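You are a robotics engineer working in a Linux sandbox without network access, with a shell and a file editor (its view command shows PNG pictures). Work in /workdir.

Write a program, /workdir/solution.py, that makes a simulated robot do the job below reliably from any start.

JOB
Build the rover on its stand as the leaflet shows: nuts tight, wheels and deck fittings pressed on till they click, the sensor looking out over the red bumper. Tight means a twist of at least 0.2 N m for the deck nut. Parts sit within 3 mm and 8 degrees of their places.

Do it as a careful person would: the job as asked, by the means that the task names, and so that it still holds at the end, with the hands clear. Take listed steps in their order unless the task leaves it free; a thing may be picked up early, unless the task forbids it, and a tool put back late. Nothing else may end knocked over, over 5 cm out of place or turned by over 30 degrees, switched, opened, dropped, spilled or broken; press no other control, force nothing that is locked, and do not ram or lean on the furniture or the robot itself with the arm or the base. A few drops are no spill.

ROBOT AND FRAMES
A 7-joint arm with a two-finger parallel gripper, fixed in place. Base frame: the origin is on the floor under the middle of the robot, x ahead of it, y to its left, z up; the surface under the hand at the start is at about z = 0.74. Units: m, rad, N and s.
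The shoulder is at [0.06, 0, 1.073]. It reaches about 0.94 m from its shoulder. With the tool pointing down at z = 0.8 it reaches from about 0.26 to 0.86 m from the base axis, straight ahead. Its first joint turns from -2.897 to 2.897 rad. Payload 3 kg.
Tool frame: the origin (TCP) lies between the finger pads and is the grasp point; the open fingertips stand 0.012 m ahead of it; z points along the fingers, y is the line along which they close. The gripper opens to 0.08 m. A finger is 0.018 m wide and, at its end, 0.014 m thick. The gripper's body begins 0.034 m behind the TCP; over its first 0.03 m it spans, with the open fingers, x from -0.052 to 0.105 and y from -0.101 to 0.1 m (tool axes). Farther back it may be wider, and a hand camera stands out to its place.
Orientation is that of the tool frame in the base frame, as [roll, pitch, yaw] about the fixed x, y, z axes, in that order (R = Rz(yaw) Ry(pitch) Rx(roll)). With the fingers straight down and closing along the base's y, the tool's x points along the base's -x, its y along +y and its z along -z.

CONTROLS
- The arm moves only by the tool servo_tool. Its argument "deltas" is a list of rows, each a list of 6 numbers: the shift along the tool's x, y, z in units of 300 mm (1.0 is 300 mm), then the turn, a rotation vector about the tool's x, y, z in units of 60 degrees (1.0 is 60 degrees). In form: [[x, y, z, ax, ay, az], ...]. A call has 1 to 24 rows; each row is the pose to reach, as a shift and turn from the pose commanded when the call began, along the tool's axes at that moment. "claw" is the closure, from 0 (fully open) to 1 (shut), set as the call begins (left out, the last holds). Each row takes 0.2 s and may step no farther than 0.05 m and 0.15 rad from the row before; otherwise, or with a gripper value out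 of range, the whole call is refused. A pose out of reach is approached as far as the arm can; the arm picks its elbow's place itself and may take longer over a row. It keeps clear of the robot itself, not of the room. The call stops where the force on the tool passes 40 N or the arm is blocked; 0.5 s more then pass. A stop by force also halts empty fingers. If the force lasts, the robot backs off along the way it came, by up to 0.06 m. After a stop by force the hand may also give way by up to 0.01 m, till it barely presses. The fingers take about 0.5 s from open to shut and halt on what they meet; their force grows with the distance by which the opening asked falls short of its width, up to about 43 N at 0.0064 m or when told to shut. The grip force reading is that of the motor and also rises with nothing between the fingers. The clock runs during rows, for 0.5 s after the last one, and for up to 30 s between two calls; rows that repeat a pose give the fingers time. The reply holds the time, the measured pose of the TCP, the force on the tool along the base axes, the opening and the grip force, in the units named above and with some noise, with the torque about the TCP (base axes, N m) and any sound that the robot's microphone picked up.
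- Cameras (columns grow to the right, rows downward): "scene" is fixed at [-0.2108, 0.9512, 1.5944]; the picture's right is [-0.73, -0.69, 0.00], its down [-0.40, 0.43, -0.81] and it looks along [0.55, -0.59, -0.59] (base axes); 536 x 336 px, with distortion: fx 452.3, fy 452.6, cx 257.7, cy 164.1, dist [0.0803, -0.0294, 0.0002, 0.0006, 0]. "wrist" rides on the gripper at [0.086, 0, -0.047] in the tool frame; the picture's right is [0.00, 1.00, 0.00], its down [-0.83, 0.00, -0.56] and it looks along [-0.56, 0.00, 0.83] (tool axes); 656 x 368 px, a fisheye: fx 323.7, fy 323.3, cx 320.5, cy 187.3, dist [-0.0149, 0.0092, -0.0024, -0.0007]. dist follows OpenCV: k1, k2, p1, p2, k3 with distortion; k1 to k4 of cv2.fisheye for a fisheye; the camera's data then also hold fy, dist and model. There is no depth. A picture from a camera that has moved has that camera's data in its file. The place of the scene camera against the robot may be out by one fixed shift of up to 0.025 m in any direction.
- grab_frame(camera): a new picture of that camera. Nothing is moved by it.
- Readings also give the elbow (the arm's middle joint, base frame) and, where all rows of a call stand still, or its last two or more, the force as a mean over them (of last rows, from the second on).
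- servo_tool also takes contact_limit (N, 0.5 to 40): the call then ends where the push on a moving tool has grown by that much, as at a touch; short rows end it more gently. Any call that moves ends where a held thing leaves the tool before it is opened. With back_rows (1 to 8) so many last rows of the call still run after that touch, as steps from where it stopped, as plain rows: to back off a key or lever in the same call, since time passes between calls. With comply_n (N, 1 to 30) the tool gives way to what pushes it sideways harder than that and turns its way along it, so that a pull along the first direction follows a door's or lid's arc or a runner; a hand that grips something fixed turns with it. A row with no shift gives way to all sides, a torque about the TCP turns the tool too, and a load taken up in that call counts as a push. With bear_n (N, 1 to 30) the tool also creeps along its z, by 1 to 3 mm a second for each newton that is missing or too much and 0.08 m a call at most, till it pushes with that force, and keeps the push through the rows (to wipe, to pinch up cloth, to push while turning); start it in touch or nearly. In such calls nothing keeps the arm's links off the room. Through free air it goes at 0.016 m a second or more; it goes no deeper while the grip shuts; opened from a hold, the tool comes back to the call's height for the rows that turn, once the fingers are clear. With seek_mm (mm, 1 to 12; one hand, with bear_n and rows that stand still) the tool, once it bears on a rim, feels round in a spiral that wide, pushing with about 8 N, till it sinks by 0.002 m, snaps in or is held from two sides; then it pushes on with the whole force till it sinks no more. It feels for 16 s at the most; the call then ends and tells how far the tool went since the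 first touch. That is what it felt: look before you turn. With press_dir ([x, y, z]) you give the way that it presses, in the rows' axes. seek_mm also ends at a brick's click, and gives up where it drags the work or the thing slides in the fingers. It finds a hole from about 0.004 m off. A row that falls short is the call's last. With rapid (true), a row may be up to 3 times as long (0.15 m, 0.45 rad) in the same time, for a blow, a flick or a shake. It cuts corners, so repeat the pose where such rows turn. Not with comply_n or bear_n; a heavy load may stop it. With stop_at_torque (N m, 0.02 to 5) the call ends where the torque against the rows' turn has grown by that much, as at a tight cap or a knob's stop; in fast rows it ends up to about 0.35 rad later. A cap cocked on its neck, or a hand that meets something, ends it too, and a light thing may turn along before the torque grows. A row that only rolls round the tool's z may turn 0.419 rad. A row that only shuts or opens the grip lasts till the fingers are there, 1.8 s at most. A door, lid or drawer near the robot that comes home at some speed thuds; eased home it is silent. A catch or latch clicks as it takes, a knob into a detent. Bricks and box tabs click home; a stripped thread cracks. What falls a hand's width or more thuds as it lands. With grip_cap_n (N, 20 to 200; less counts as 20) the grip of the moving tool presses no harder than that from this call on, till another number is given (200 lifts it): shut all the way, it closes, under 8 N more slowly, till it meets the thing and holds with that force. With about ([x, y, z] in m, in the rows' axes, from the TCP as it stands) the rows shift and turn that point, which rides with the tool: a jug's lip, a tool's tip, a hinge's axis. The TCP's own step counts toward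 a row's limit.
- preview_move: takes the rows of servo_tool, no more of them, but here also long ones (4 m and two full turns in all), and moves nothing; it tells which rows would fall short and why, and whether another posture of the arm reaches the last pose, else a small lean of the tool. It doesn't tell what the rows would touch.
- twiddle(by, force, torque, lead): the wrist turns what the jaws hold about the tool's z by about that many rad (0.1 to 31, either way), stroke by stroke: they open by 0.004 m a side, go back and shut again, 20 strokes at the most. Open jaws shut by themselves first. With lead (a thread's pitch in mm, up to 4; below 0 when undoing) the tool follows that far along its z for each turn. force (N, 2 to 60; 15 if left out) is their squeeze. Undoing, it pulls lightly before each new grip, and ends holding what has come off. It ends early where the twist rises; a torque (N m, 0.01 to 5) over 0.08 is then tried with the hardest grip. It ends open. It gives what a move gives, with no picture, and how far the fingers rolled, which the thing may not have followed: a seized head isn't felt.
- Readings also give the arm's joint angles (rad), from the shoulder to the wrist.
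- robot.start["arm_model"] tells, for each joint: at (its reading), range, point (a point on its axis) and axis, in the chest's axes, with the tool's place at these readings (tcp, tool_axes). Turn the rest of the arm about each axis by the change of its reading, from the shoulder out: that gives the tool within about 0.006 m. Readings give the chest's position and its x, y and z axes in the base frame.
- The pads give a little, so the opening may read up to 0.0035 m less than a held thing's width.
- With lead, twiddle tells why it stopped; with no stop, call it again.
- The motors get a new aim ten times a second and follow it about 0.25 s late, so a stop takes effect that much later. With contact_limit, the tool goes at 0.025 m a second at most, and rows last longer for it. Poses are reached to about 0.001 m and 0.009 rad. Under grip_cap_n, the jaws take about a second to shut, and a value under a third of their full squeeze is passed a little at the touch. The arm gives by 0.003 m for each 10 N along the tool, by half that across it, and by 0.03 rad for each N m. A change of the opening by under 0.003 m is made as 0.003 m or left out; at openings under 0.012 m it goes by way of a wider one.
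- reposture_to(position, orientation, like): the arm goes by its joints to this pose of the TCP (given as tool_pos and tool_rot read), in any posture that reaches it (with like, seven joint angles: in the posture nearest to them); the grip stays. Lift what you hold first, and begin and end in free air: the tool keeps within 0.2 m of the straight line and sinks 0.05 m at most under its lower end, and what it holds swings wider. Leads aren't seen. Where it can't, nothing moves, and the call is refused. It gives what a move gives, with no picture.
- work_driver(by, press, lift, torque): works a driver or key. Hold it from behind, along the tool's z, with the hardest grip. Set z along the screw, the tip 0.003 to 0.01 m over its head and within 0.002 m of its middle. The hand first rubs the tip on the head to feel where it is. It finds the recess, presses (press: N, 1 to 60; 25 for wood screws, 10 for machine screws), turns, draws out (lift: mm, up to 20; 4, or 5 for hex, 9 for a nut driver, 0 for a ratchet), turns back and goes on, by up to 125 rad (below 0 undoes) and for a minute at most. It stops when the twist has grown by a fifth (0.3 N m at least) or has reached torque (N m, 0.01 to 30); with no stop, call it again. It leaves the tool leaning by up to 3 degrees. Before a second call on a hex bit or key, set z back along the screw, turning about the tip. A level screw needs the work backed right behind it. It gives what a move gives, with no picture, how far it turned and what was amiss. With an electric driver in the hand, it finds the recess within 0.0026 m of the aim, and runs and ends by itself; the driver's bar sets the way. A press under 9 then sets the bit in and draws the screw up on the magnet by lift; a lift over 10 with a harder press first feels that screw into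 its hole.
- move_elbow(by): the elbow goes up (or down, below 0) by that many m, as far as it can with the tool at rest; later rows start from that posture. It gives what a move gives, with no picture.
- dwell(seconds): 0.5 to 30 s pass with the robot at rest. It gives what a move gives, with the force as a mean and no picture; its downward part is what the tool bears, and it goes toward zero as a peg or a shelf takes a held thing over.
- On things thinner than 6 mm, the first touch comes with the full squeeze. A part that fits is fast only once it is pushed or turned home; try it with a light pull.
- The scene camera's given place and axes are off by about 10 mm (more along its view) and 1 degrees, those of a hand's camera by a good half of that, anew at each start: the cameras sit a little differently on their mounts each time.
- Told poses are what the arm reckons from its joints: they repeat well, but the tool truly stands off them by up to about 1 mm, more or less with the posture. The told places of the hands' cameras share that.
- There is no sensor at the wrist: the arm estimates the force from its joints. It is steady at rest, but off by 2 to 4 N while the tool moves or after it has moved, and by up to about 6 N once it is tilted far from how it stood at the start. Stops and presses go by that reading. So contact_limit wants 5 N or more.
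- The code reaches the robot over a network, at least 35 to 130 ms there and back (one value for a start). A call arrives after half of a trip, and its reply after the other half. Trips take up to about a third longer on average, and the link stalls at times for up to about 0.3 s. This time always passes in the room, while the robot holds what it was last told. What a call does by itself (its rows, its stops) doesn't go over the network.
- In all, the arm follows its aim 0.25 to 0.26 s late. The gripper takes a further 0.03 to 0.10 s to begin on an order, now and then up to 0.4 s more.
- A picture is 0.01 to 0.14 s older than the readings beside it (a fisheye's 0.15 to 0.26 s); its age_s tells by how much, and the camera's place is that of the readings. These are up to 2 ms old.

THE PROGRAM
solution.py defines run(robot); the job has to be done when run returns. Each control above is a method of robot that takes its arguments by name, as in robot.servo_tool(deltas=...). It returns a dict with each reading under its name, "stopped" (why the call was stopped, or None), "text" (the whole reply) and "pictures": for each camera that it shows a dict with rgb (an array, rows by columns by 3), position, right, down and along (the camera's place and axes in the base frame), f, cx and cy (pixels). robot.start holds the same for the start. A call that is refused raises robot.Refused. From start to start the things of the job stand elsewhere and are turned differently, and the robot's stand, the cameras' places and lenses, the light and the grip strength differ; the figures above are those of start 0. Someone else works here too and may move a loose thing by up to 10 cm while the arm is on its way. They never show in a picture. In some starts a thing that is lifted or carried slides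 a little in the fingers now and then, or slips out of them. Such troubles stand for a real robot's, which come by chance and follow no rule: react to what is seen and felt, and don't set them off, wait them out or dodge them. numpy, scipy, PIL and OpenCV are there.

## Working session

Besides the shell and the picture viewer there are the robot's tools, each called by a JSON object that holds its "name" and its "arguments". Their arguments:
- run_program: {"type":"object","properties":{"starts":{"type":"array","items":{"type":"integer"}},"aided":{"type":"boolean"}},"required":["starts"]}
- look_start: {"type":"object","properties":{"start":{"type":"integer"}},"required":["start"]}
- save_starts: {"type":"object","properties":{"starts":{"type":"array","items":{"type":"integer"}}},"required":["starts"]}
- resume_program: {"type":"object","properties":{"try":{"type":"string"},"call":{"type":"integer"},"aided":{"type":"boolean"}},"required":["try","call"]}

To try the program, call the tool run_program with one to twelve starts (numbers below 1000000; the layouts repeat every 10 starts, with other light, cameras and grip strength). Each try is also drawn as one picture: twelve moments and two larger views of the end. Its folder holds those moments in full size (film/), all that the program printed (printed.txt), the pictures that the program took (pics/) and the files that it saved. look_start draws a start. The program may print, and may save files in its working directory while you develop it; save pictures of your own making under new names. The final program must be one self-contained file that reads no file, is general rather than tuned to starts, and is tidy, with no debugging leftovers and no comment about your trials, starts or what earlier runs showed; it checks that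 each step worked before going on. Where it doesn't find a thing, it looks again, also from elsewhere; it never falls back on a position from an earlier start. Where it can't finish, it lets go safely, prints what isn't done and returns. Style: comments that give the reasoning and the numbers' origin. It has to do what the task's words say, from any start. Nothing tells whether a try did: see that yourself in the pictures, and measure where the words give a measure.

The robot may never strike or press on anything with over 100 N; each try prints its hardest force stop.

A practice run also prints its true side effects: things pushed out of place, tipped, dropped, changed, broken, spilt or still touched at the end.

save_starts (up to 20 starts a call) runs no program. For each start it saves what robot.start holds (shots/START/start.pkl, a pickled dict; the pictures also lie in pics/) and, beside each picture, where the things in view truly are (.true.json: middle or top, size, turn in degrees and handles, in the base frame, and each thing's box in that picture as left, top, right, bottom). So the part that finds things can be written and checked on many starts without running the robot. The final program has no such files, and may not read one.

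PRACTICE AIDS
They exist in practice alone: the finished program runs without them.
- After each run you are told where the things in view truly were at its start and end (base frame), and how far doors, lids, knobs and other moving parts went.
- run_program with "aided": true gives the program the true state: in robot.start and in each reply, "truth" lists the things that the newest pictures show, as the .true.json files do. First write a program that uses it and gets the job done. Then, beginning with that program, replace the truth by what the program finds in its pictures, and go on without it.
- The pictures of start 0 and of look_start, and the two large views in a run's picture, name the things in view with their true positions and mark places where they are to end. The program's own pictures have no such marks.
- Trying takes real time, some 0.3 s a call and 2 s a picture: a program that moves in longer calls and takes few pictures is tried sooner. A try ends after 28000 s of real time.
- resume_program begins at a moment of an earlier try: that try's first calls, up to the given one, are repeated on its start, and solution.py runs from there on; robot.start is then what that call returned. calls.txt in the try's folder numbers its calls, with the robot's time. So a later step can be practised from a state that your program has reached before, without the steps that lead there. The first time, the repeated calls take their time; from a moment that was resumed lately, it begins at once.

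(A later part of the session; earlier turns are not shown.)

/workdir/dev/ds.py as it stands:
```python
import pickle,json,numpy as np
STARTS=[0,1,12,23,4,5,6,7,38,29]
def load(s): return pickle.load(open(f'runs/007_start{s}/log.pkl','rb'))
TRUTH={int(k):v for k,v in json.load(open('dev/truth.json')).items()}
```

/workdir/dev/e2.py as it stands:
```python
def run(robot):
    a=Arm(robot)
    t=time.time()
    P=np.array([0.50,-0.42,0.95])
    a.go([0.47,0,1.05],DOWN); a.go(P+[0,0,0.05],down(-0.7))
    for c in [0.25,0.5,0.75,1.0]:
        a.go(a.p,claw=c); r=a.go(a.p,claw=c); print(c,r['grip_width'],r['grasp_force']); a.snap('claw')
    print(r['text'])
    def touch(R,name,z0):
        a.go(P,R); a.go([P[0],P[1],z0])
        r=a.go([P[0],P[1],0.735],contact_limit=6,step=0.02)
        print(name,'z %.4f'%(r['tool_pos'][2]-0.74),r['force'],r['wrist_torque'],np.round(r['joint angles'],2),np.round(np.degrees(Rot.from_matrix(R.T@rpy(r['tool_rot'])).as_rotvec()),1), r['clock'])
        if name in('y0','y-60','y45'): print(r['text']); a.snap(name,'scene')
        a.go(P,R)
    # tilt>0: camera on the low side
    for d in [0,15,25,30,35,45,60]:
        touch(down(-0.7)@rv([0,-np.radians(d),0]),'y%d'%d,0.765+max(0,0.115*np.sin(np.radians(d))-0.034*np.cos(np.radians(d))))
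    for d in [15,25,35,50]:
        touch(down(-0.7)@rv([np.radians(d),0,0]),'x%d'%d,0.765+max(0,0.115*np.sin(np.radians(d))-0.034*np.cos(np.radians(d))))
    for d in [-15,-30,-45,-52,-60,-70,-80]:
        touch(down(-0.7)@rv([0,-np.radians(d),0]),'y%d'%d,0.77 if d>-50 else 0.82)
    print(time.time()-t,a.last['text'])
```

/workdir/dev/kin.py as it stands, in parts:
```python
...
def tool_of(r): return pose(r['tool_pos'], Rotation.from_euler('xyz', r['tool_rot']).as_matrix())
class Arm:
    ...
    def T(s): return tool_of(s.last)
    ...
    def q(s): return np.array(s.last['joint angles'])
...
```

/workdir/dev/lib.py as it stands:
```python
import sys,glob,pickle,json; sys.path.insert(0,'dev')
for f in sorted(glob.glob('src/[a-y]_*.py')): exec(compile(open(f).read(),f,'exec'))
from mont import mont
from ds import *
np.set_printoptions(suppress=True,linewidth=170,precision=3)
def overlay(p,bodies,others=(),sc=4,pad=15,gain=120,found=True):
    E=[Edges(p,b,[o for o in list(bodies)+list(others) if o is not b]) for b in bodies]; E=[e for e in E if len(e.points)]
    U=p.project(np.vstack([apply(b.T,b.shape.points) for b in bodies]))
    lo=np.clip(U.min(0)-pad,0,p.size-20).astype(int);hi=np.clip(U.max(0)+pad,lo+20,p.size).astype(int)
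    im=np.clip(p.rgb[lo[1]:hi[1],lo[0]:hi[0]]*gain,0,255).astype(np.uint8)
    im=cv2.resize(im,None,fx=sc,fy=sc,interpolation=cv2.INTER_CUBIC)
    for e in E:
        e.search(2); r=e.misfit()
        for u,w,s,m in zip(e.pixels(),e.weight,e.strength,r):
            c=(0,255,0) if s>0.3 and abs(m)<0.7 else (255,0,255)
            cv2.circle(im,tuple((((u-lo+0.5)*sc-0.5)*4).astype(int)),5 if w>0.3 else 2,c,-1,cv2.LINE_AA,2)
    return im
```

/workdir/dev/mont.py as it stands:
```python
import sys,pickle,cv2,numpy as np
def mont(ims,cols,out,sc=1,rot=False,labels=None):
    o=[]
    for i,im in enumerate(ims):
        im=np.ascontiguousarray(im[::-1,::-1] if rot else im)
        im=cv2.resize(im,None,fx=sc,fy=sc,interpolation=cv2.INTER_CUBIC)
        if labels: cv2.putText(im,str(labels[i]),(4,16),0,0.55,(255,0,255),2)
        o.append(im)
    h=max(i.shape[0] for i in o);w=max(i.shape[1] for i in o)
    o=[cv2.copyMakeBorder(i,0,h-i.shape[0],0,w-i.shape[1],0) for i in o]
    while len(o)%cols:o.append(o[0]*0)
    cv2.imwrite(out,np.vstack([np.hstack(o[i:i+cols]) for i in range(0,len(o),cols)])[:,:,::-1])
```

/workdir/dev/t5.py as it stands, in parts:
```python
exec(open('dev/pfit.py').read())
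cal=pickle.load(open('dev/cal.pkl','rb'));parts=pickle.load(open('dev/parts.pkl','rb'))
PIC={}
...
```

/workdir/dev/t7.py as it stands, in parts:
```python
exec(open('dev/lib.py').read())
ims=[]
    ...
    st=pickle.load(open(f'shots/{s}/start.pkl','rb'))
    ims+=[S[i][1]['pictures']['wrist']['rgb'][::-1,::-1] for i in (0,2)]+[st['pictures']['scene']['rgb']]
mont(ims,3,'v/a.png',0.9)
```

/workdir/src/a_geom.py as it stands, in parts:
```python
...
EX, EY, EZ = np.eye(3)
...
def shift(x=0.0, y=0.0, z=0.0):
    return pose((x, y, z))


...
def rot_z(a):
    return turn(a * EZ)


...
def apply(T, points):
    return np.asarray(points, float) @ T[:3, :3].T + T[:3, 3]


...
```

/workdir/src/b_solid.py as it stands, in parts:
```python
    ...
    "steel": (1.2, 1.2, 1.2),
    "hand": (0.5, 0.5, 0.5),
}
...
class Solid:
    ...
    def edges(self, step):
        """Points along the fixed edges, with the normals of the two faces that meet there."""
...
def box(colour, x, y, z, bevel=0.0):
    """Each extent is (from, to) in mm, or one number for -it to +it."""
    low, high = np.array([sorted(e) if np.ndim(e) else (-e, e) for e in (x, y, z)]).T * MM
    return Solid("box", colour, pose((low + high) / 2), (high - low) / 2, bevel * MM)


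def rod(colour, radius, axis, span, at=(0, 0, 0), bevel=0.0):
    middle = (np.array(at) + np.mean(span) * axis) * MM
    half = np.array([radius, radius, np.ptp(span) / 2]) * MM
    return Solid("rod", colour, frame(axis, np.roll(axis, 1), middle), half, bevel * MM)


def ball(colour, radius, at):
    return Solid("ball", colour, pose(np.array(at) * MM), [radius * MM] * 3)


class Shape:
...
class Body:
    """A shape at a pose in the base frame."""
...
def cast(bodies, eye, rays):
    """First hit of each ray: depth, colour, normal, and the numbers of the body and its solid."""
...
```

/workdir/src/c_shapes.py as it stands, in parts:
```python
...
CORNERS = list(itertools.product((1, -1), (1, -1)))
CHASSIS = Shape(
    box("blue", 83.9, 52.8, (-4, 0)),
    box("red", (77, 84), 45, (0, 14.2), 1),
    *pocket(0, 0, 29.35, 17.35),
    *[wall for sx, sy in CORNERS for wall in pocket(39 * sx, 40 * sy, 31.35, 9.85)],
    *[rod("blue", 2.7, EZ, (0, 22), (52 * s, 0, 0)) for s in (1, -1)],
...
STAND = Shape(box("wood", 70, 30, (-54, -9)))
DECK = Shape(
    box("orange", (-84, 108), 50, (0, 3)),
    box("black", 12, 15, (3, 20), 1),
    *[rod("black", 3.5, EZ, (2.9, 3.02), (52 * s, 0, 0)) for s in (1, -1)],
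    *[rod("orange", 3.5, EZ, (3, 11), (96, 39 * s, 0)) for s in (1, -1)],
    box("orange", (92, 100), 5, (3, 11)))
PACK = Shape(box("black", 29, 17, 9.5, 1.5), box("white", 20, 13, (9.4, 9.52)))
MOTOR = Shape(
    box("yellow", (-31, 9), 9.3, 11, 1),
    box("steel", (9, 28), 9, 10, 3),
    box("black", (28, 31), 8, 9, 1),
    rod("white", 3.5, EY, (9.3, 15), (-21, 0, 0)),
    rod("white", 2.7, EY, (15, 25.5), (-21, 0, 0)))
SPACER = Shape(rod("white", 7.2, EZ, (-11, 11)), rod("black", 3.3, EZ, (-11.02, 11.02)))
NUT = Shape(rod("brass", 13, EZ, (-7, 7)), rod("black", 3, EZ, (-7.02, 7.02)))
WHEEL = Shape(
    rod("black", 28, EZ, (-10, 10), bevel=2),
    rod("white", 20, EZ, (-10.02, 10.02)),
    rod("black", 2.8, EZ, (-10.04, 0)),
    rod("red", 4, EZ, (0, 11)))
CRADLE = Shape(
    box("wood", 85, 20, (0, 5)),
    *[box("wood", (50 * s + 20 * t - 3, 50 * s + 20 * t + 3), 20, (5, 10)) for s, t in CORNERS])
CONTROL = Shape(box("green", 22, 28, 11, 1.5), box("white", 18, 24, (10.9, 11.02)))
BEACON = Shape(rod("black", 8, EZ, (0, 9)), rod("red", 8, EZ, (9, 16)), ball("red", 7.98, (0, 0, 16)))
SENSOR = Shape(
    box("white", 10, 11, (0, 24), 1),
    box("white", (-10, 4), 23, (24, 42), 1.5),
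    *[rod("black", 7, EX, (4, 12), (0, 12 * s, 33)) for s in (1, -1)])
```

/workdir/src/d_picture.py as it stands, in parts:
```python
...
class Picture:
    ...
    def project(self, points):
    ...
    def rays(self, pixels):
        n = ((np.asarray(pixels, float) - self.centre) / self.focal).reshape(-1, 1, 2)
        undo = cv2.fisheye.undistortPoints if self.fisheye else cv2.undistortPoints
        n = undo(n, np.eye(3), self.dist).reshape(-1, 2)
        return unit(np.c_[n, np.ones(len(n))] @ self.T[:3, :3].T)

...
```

View /workdir/v/a.png

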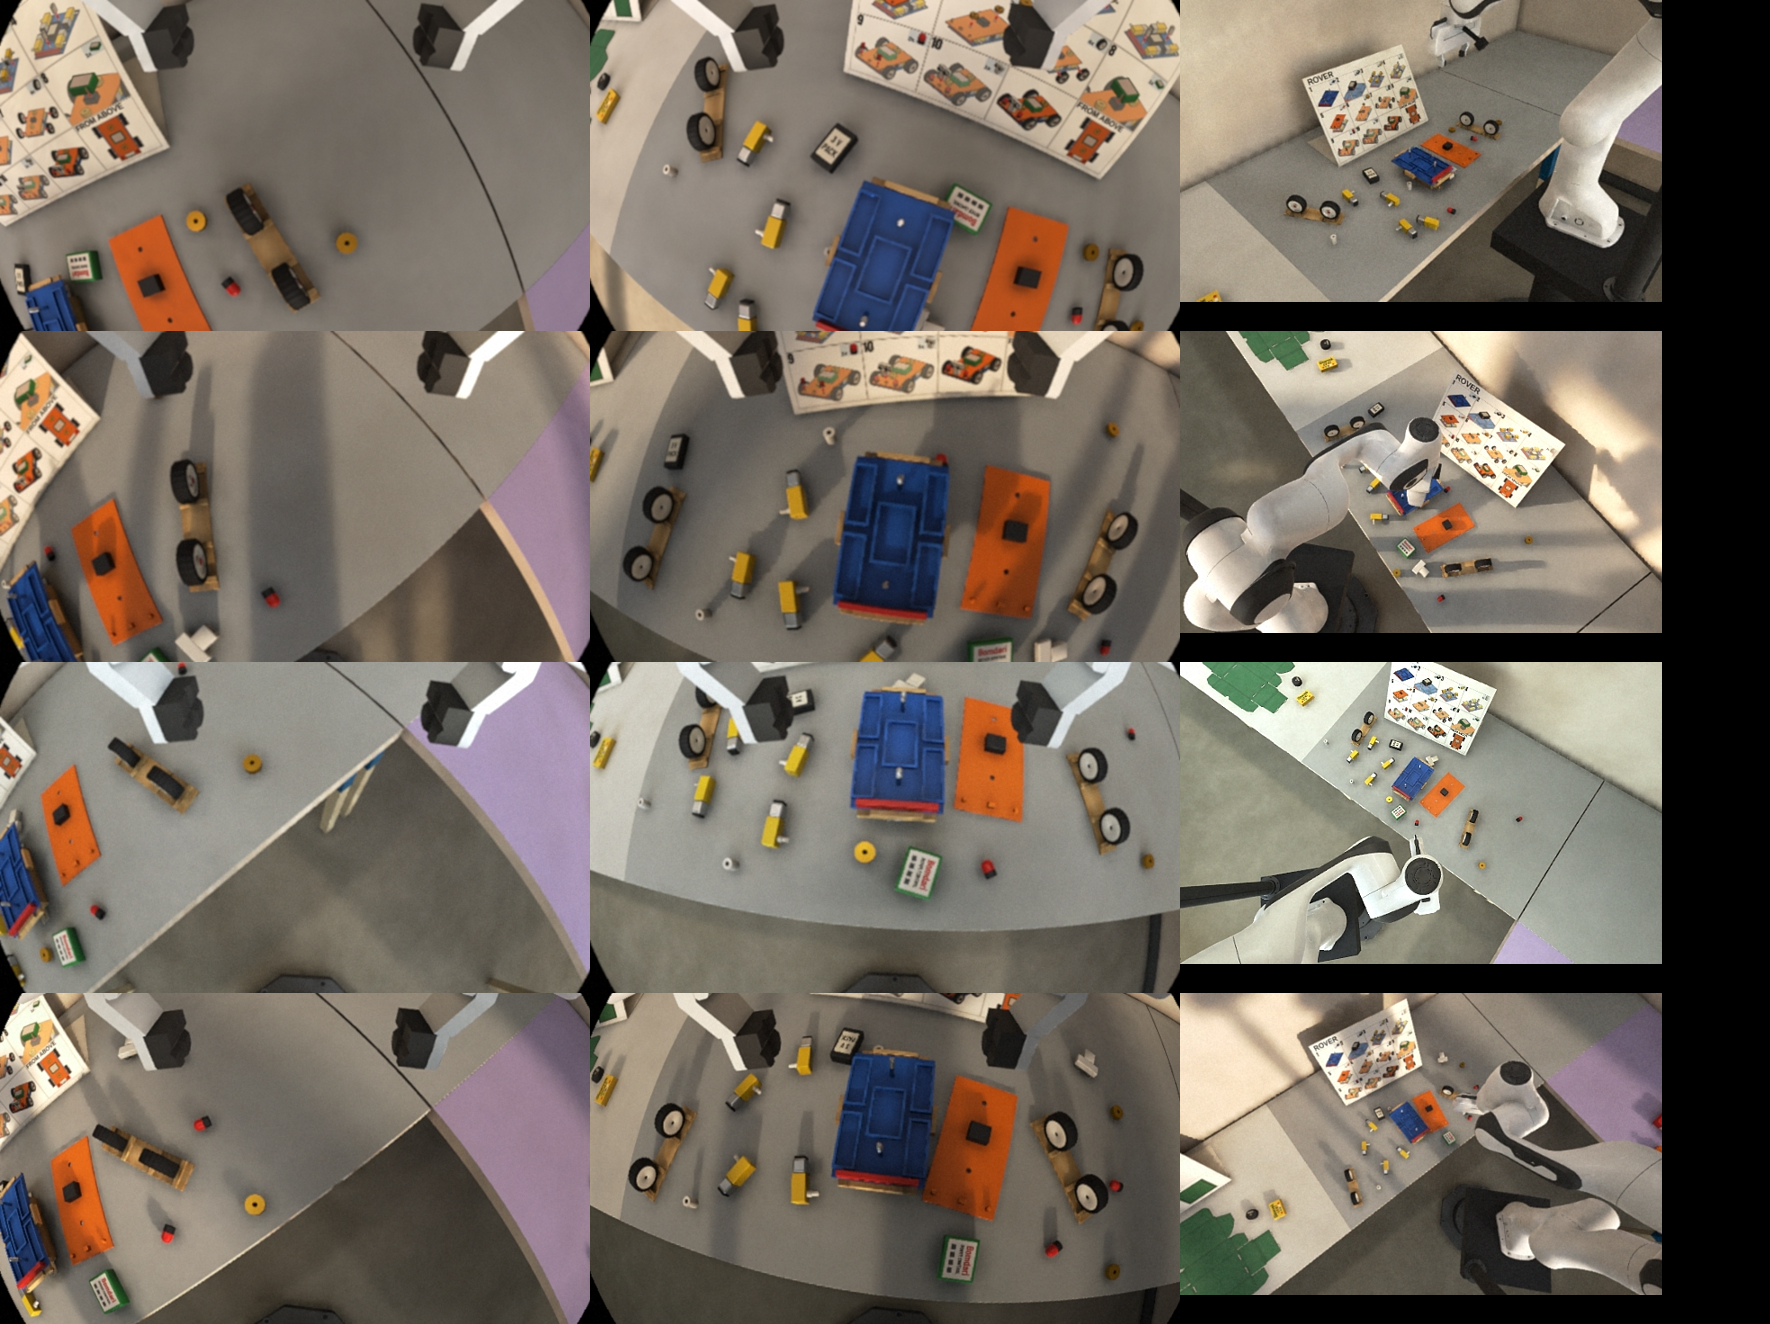

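```bash
cd /workdir && python3 - <<'EOF'
s=open('src/c_shapes.py').read()
b=s.index('DECK =')
s=s[:b]+'''DECK = Shape(
    box("orange", (-84, 108), 50, (0, 4)),
    box("black", 12.1, 15.1, (4, 20), 1),
    *[rod("hole", 3.5, EZ, (-0.02, 4.02), (52 * s, 0, 0)) for s in (1, -1)],
    *[rod("orange", 3.1, EZ, (4, 11.5), (95, 38 * s, 0)) for s in (1, -1)],
    box("orange", (91.5, 98.5), 5, (4, 12.5)))
PACK = Shape(box("black", 28.9, 16.9, 9.5, 1.5), box("white", 20, 13, (9.4, 9.52)))
MOTOR = Shape(
    box("yellow", (-31, 7.5), 9.4, 11, 1),
    box("steel", (7.5, 26.5), 8.5, 11, 3),
    box("black", (26.5, 30.7), 7.6, 9.3, 1),
    rod("white", 3.9, EY, (9.4, 15.4), (-19.5, 0, 0)),
    rod("white", 2.8, EY, (15.4, 25.4), (-19.5, 0, 0), 0.5))
SPACER = Shape(rod("white", 7.4, EZ, (-11, 11)), rod("hole", 3.2, EZ, (-11.02, 11.02)))
NUT = Shape(rod("brass", 12.75, EZ, (-7, 7)), rod("hole", 3, EZ, (-7.02, 7.02)))
WHEEL = Shape(
    rod("black", 27.9, EZ, (-10, 10), bevel=3),
    rod("white", 20.5, EZ, (-10.02, 10.02)),
    rod("hole", 2.8, EZ, (-10.04, 0)),
    rod("red", 4.4, EZ, (0, 10.5)))
CRADLE = Shape(
    box("wood", 85, 20, (0, 5)),
    *[box("wood", (50 * s + 20 * t - 3, 50 * s + 20 * t + 3), 20, (5, 10)) for s, t in CORNERS])
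CONTROL = Shape(box("green", 21.8, 27.8, 11, 1.5), box("white", 18, 24, (10.9, 11.02)))
BEACON = Shape(rod("black", 8, EZ, (0, 9.2)), rod("red", 7.9, EZ, (9.2, 16)), ball("red", 7.88, (0, 0, 16)))
SENSOR = Shape(
    box("white", (-11, 8), 11, (0, 26), 0.5),
    box("white", (-10.2, 1), 23, (26, 46), 1.5),
    *[rod("steel", 7, EX, (1, 11), (0, 12 * s, 36)) for s in (1, -1)])
LEAFLET = Shape(box("paper", (-300, 0), 215, (-3, 0)))

# The hand in the tool frame: its tapering bar, the box opposite the camera, the camera, the wrist.
PALM = Shape(
    box("hand", 20, 101, (-60, -34)),
    box("hand", 26, 102, (-85, -55)),
    box("hand", 32, 102, (-145, -80)),
    box("hand", (-52, -20), 20, (-82, -45)),
    box("hand", (20, 105), 22, (-90, -56)),
    box("hand", (74, 97), 22, (-60, -47)),
    rod("hand", 50, EZ, (-230, -110)))
# One finger, with its pad at y = 0.
FINGER = Shape(
    box("hand", 9, (0, 14.5), (-8, 12)),
    box("hand", 10, (3, 19), (-16, -8)),
    box("hand", 10.5, (7, 26), (-36, -16)))


def fingers(tool, opening):
    return [Body(FINGER, tool @ rot_z(a) @ shift(y=opening / 2)) for a in (0, np.pi)]
'''
open('src/c_shapes.py','w').write(s)
s=open('src/b_solid.py').read()
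s=s.replace('''    "hand": (0.5, 0.5, 0.5),''','''    "paper": (1.5, 1.5, 1.45),
    "hole": (0.3, 0.3, 0.3),
    "hand": (0.5, 0.5, 0.5),''')
open('src/b_solid.py','w').write(s)
EOF
cat > dev/t6.py <<'EOF'
exec(open('dev/lib.py').read()); exec(open('dev/kin.py').read())
L=pickle.load(open('runs/008_start5/log.pkl','rb'));cal=pickle.load(open('dev/cal.pkl','rb'))
ims=[]
for name,r,last in [L[4],L[5],L[7],L[8]]:
    p=Picture(r['pictures']['wrist']);T=tool_of(last);p.T=p.told@cal[5][0];print(last['grip_width'])
    im=cv2.resize(r['pictures']['wrist']['rgb'],None,fx=3,fy=3,interpolation=cv2.INTER_CUBIC)
    for b in fingers(T,last['grip_width']):
        for s in b.shape.solids:
            for u in p.project(apply(b.T@s.T,s.edges(0.001)[:,:3])): cv2.circle(im,tuple((u*3+1).astype(int)),1,(0,255,0),-1)
    ims.append(im[780:,200:-200])
mont(ims,1,'v/a.png')
EOF
python3 dev/t6.py
```

```text
0.0801
0.056
0.016
0.0
```

View /workdir/v/a.png

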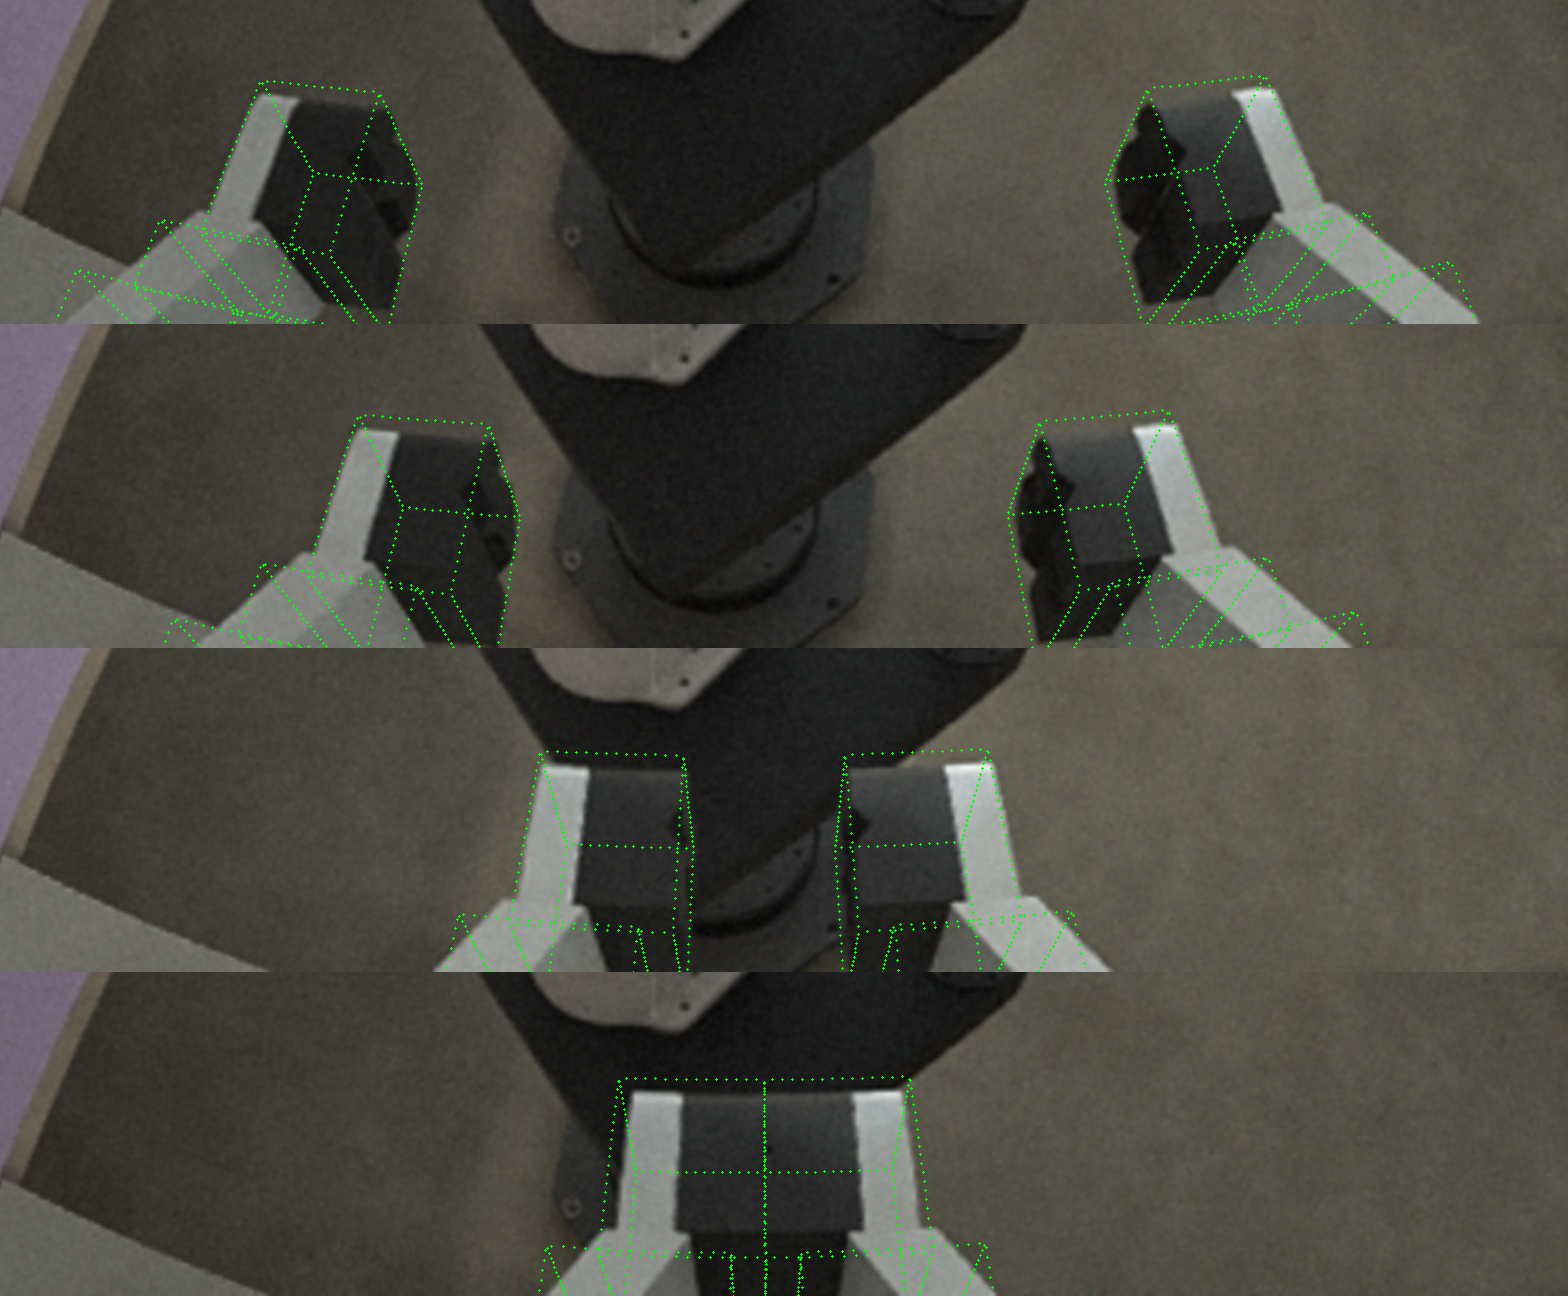

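```bash
cd /workdir && sed -i 's/box("hand", 9, (0, 14.5), (-8, 12)),/box("hand", 9, (0, 14.2), (-7, 12)),/; s/box("hand", 10, (3, 19), (-16, -8)),/box("hand", 10, (2, 20), (-16, -7)),/' src/c_shapes.py && cat > dev/t8.py <<'EOF'
exec(open('dev/lib.py').read())
cal=pickle.load(open('dev/cal.pkl','rb'));parts=pickle.load(open('dev/parts.pkl','rb'))
SH={'power pack':PACK,'drive motor':MOTOR,'rover deck':DECK,'spacer':SPACER,'deck nut':NUT,'rover wheel':WHEEL,'beacon light':BEACON,'ctl':CONTROL}
D={}
for s in STARTS:
    L=load(s);B=[Body(CHASSIS,cal[s][1])]+[Body(SH[k],x[2]) for k,v in parts.items() if k in SH for x in v if x[0]==s and x[3]>0.6]
    for l in L[:5]+L[5::4]:
        p=Picture(l[1]['pictures']['wrist']);p.T=p.told@cal[s][0]
        U=np.stack(np.meshgrid(np.arange(60,596,2.),np.arange(6,270,2.)),-1);sh=U.shape[:2]
        d,c,n,o=cast(B,p.eye,p.rays(U));key=((c*100+o[:,0])*2+(n[:,2]>0.7)).reshape(sh).astype(np.float32)
        ok=(cv2.dilate(key,np.ones((3,3)))==cv2.erode(key,np.ones((3,3)))).ravel()
        small=cv2.resize(p.rgb.mean(2),None,fx=.25,fy=.25,interpolation=cv2.INTER_AREA)
        loc=cv2.resize(cv2.medianBlur(np.clip(small*100,0,255).astype(np.uint8),35),tuple(p.size))/100
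        hsv=cv2.cvtColor(p.rgb,cv2.COLOR_RGB2HSV);hsv[...,0]=(hsv[...,0]+60)%360-60
        F=np.dstack([hsv,hsv[...,2]/loc])[6:270:2,60:596:2].reshape(-1,4)
        for k in np.unique(c):
            for up in(0,1):
                m=ok&(c==k)&((n[:,2]>0.7)==up)
                if m.sum()>3:D.setdefault((list(PAINT)[k],up),[]).append(F[m][np.random.randint(m.sum(),size=min(m.sum(),200))])
for k in sorted(D):
    F=np.vstack(D[k]);q=np.percentile(F,[2,10,50,90,98],axis=0)
    print(k,len(F),'h',q[:,0].round(),'s',q[:,1].round(2),'v',q[:,2].round(2),'vl',q[:,3].round(2))
EOF
python3 dev/t8.py
```

```text
('black', 0) 12050 h [-49. -11.  37. 249. 283.] s [0.01 0.03 0.1  0.43 0.73] v [0.1  0.13 0.2  0.3  0.41] vl [0.11 0.15 0.24 0.35 0.45]
('black', 1) 15059 h [-55. -34.  65. 268. 291.] s [0.01 0.02 0.06 0.12 0.19] v [0.14 0.18 0.26 0.34 0.41] vl [0.16 0.2  0.3  0.4  0.47]
('blue', 0) 3627 h [218. 219. 222. 225. 228.] s [0.63 0.69 0.84 0.93 1.  ] v [0.21 0.27 0.53 0.91 1.13] vl [0.33 0.5  1.   1.6  1.78]
('blue', 1) 14402 h [219. 220. 222. 224. 225.] s [0.6  0.64 0.72 0.77 0.8 ] v [0.49 0.62 0.87 1.12 1.24] vl [0.84 1.05 1.45 1.89 2.22]
('brass', 0) 1038 h [32. 36. 39. 41. 43.] s [0.16 0.31 0.69 0.85 0.88] v [0.42 0.47 0.59 0.79 0.89] vl [0.42 0.51 0.62 0.72 0.83]
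('brass', 1) 4234 h [37. 38. 39. 42. 44.] s [0.74 0.77 0.81 0.86 0.88] v [0.65 0.77 1.06 1.5  1.68] vl [0.71 0.85 1.17 1.57 1.72]
('green', 0) 2003 h [107. 116. 128. 133. 137.] s [0.28 0.38 0.53 0.62 0.65] v [0.24 0.3  0.42 0.59 1.19] vl [0.29 0.35 0.47 0.64 1.16]
('green', 1) 230 h [108. 120. 128. 134. 135.] s [0.22 0.34 0.6  0.63 0.64] v [0.61 0.65 0.81 1.22 1.32] vl [0.68 0.73 0.92 1.22 1.32]
('hole', 1) 213 h [-19.  -1.  31.  58. 241.] s [0.05 0.07 0.15 0.73 1.  ] v [0.1  0.19 0.26 0.41 0.49] vl [0.15 0.21 0.32 0.52 0.59]
('orange', 0) 75 h [14. 16. 18. 22. 25.] s [0.89 0.93 0.96 1.   1.  ] v [0.54 0.58 0.73 0.94 2.03] vl [0.64 0.69 0.92 1.15 2.09]
('orange', 1) 18082 h [20. 21. 22. 23. 24.] s [0.78 0.8  0.85 0.88 0.9 ] v [1.04 1.18 1.45 1.69 1.89] vl [1.37 1.51 1.81 1.99 2.3 ]
('red', 0) 2165 h [-22. -15.   2.   4.   5.] s [0.53 0.6  0.77 0.84 0.86] v [0.29 0.38 0.84 1.79 1.94] vl [0.42 0.55 1.31 2.25 2.57]
('red', 1) 7259 h [-0.  0.  2.  3.  4.] s [0.67 0.69 0.74 0.79 0.84] v [0.92 1.04 1.23 1.4  1.52] vl [1.18 1.33 1.75 2.15 2.38]
('steel', 0) 3647 h [-41.   8. 149. 240. 281.] s [0.01 0.01 0.04 0.11 0.17] v [0.43 0.49 0.64 0.99 1.66] vl [0.47 0.53 0.66 1.87 3.29]
('steel', 1) 7318 h [-45.  -6. 202. 253. 286.] s [0.01 0.02 0.05 0.11 0.16] v [0.76 0.89 1.18 1.51 1.66] vl [0.83 0.96 1.22 1.56 2.26]
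('table', 1) 26000 h [-37.  18. 105. 238. 276.] s [0.   0.01 0.03 0.13 0.45] v [0.51 0.72 1.   1.24 1.61] vl [0.67 0.89 1.03 1.19 1.48]
('white', 0) 8312 h [ 14.  24.  33.  48. 199.] s [0.01 0.03 0.12 0.17 0.2 ] v [0.59 0.76 1.02 1.41 1.87] vl [0.64 0.81 1.23 1.72 2.15]
('white', 1) 8353 h [-26.   2.  39.  88. 265.] s [0.01 0.02 0.08 0.24 0.42] v [0.54 0.86 1.36 1.63 1.73] vl [0.59 0.93 1.48 1.72 1.93]
('wood', 0) 1374 h [29. 30. 36. 43. 44.] s [0.37 0.4  0.47 0.6  0.63] v [0.7  0.78 1.22 2.05 2.1 ] vl [1.07 1.54 2.04 2.36 2.46]
('wood', 1) 7933 h [25. 27. 32. 35. 37.] s [0.37 0.4  0.45 0.5  0.54] v [0.62 0.79 1.08 1.35 1.5 ] vl [0.87 1.1  1.56 1.96 2.26]
('yellow', 0) 5351 h [39. 41. 45. 47. 50.] s [0.6  0.68 0.8  0.87 0.91] v [0.47 0.56 0.74 1.24 1.77] vl [0.47 0.57 0.77 1.23 1.65]
('yellow', 1) 11851 h [43. 44. 46. 50. 53.] s [0.74 0.77 0.81 0.86 0.88] v [1.21 1.4  1.6  1.81 2.  ] vl [1.38 1.47 1.59 1.74 1.85]/workdir/dev/t8.py:15: RuntimeWarning: divide by zero encountered in divide
  F=np.dstack([hsv,hsv[...,2]/loc])[6:270:2,60:596:2].reshape(-1,4)
/workdir/dev/t8.py:15: RuntimeWarning: invalid value encountered in divide
  F=np.dstack([hsv,hsv[...,2]/loc])[6:270:2,60:596:2].reshape(-1,4)
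```

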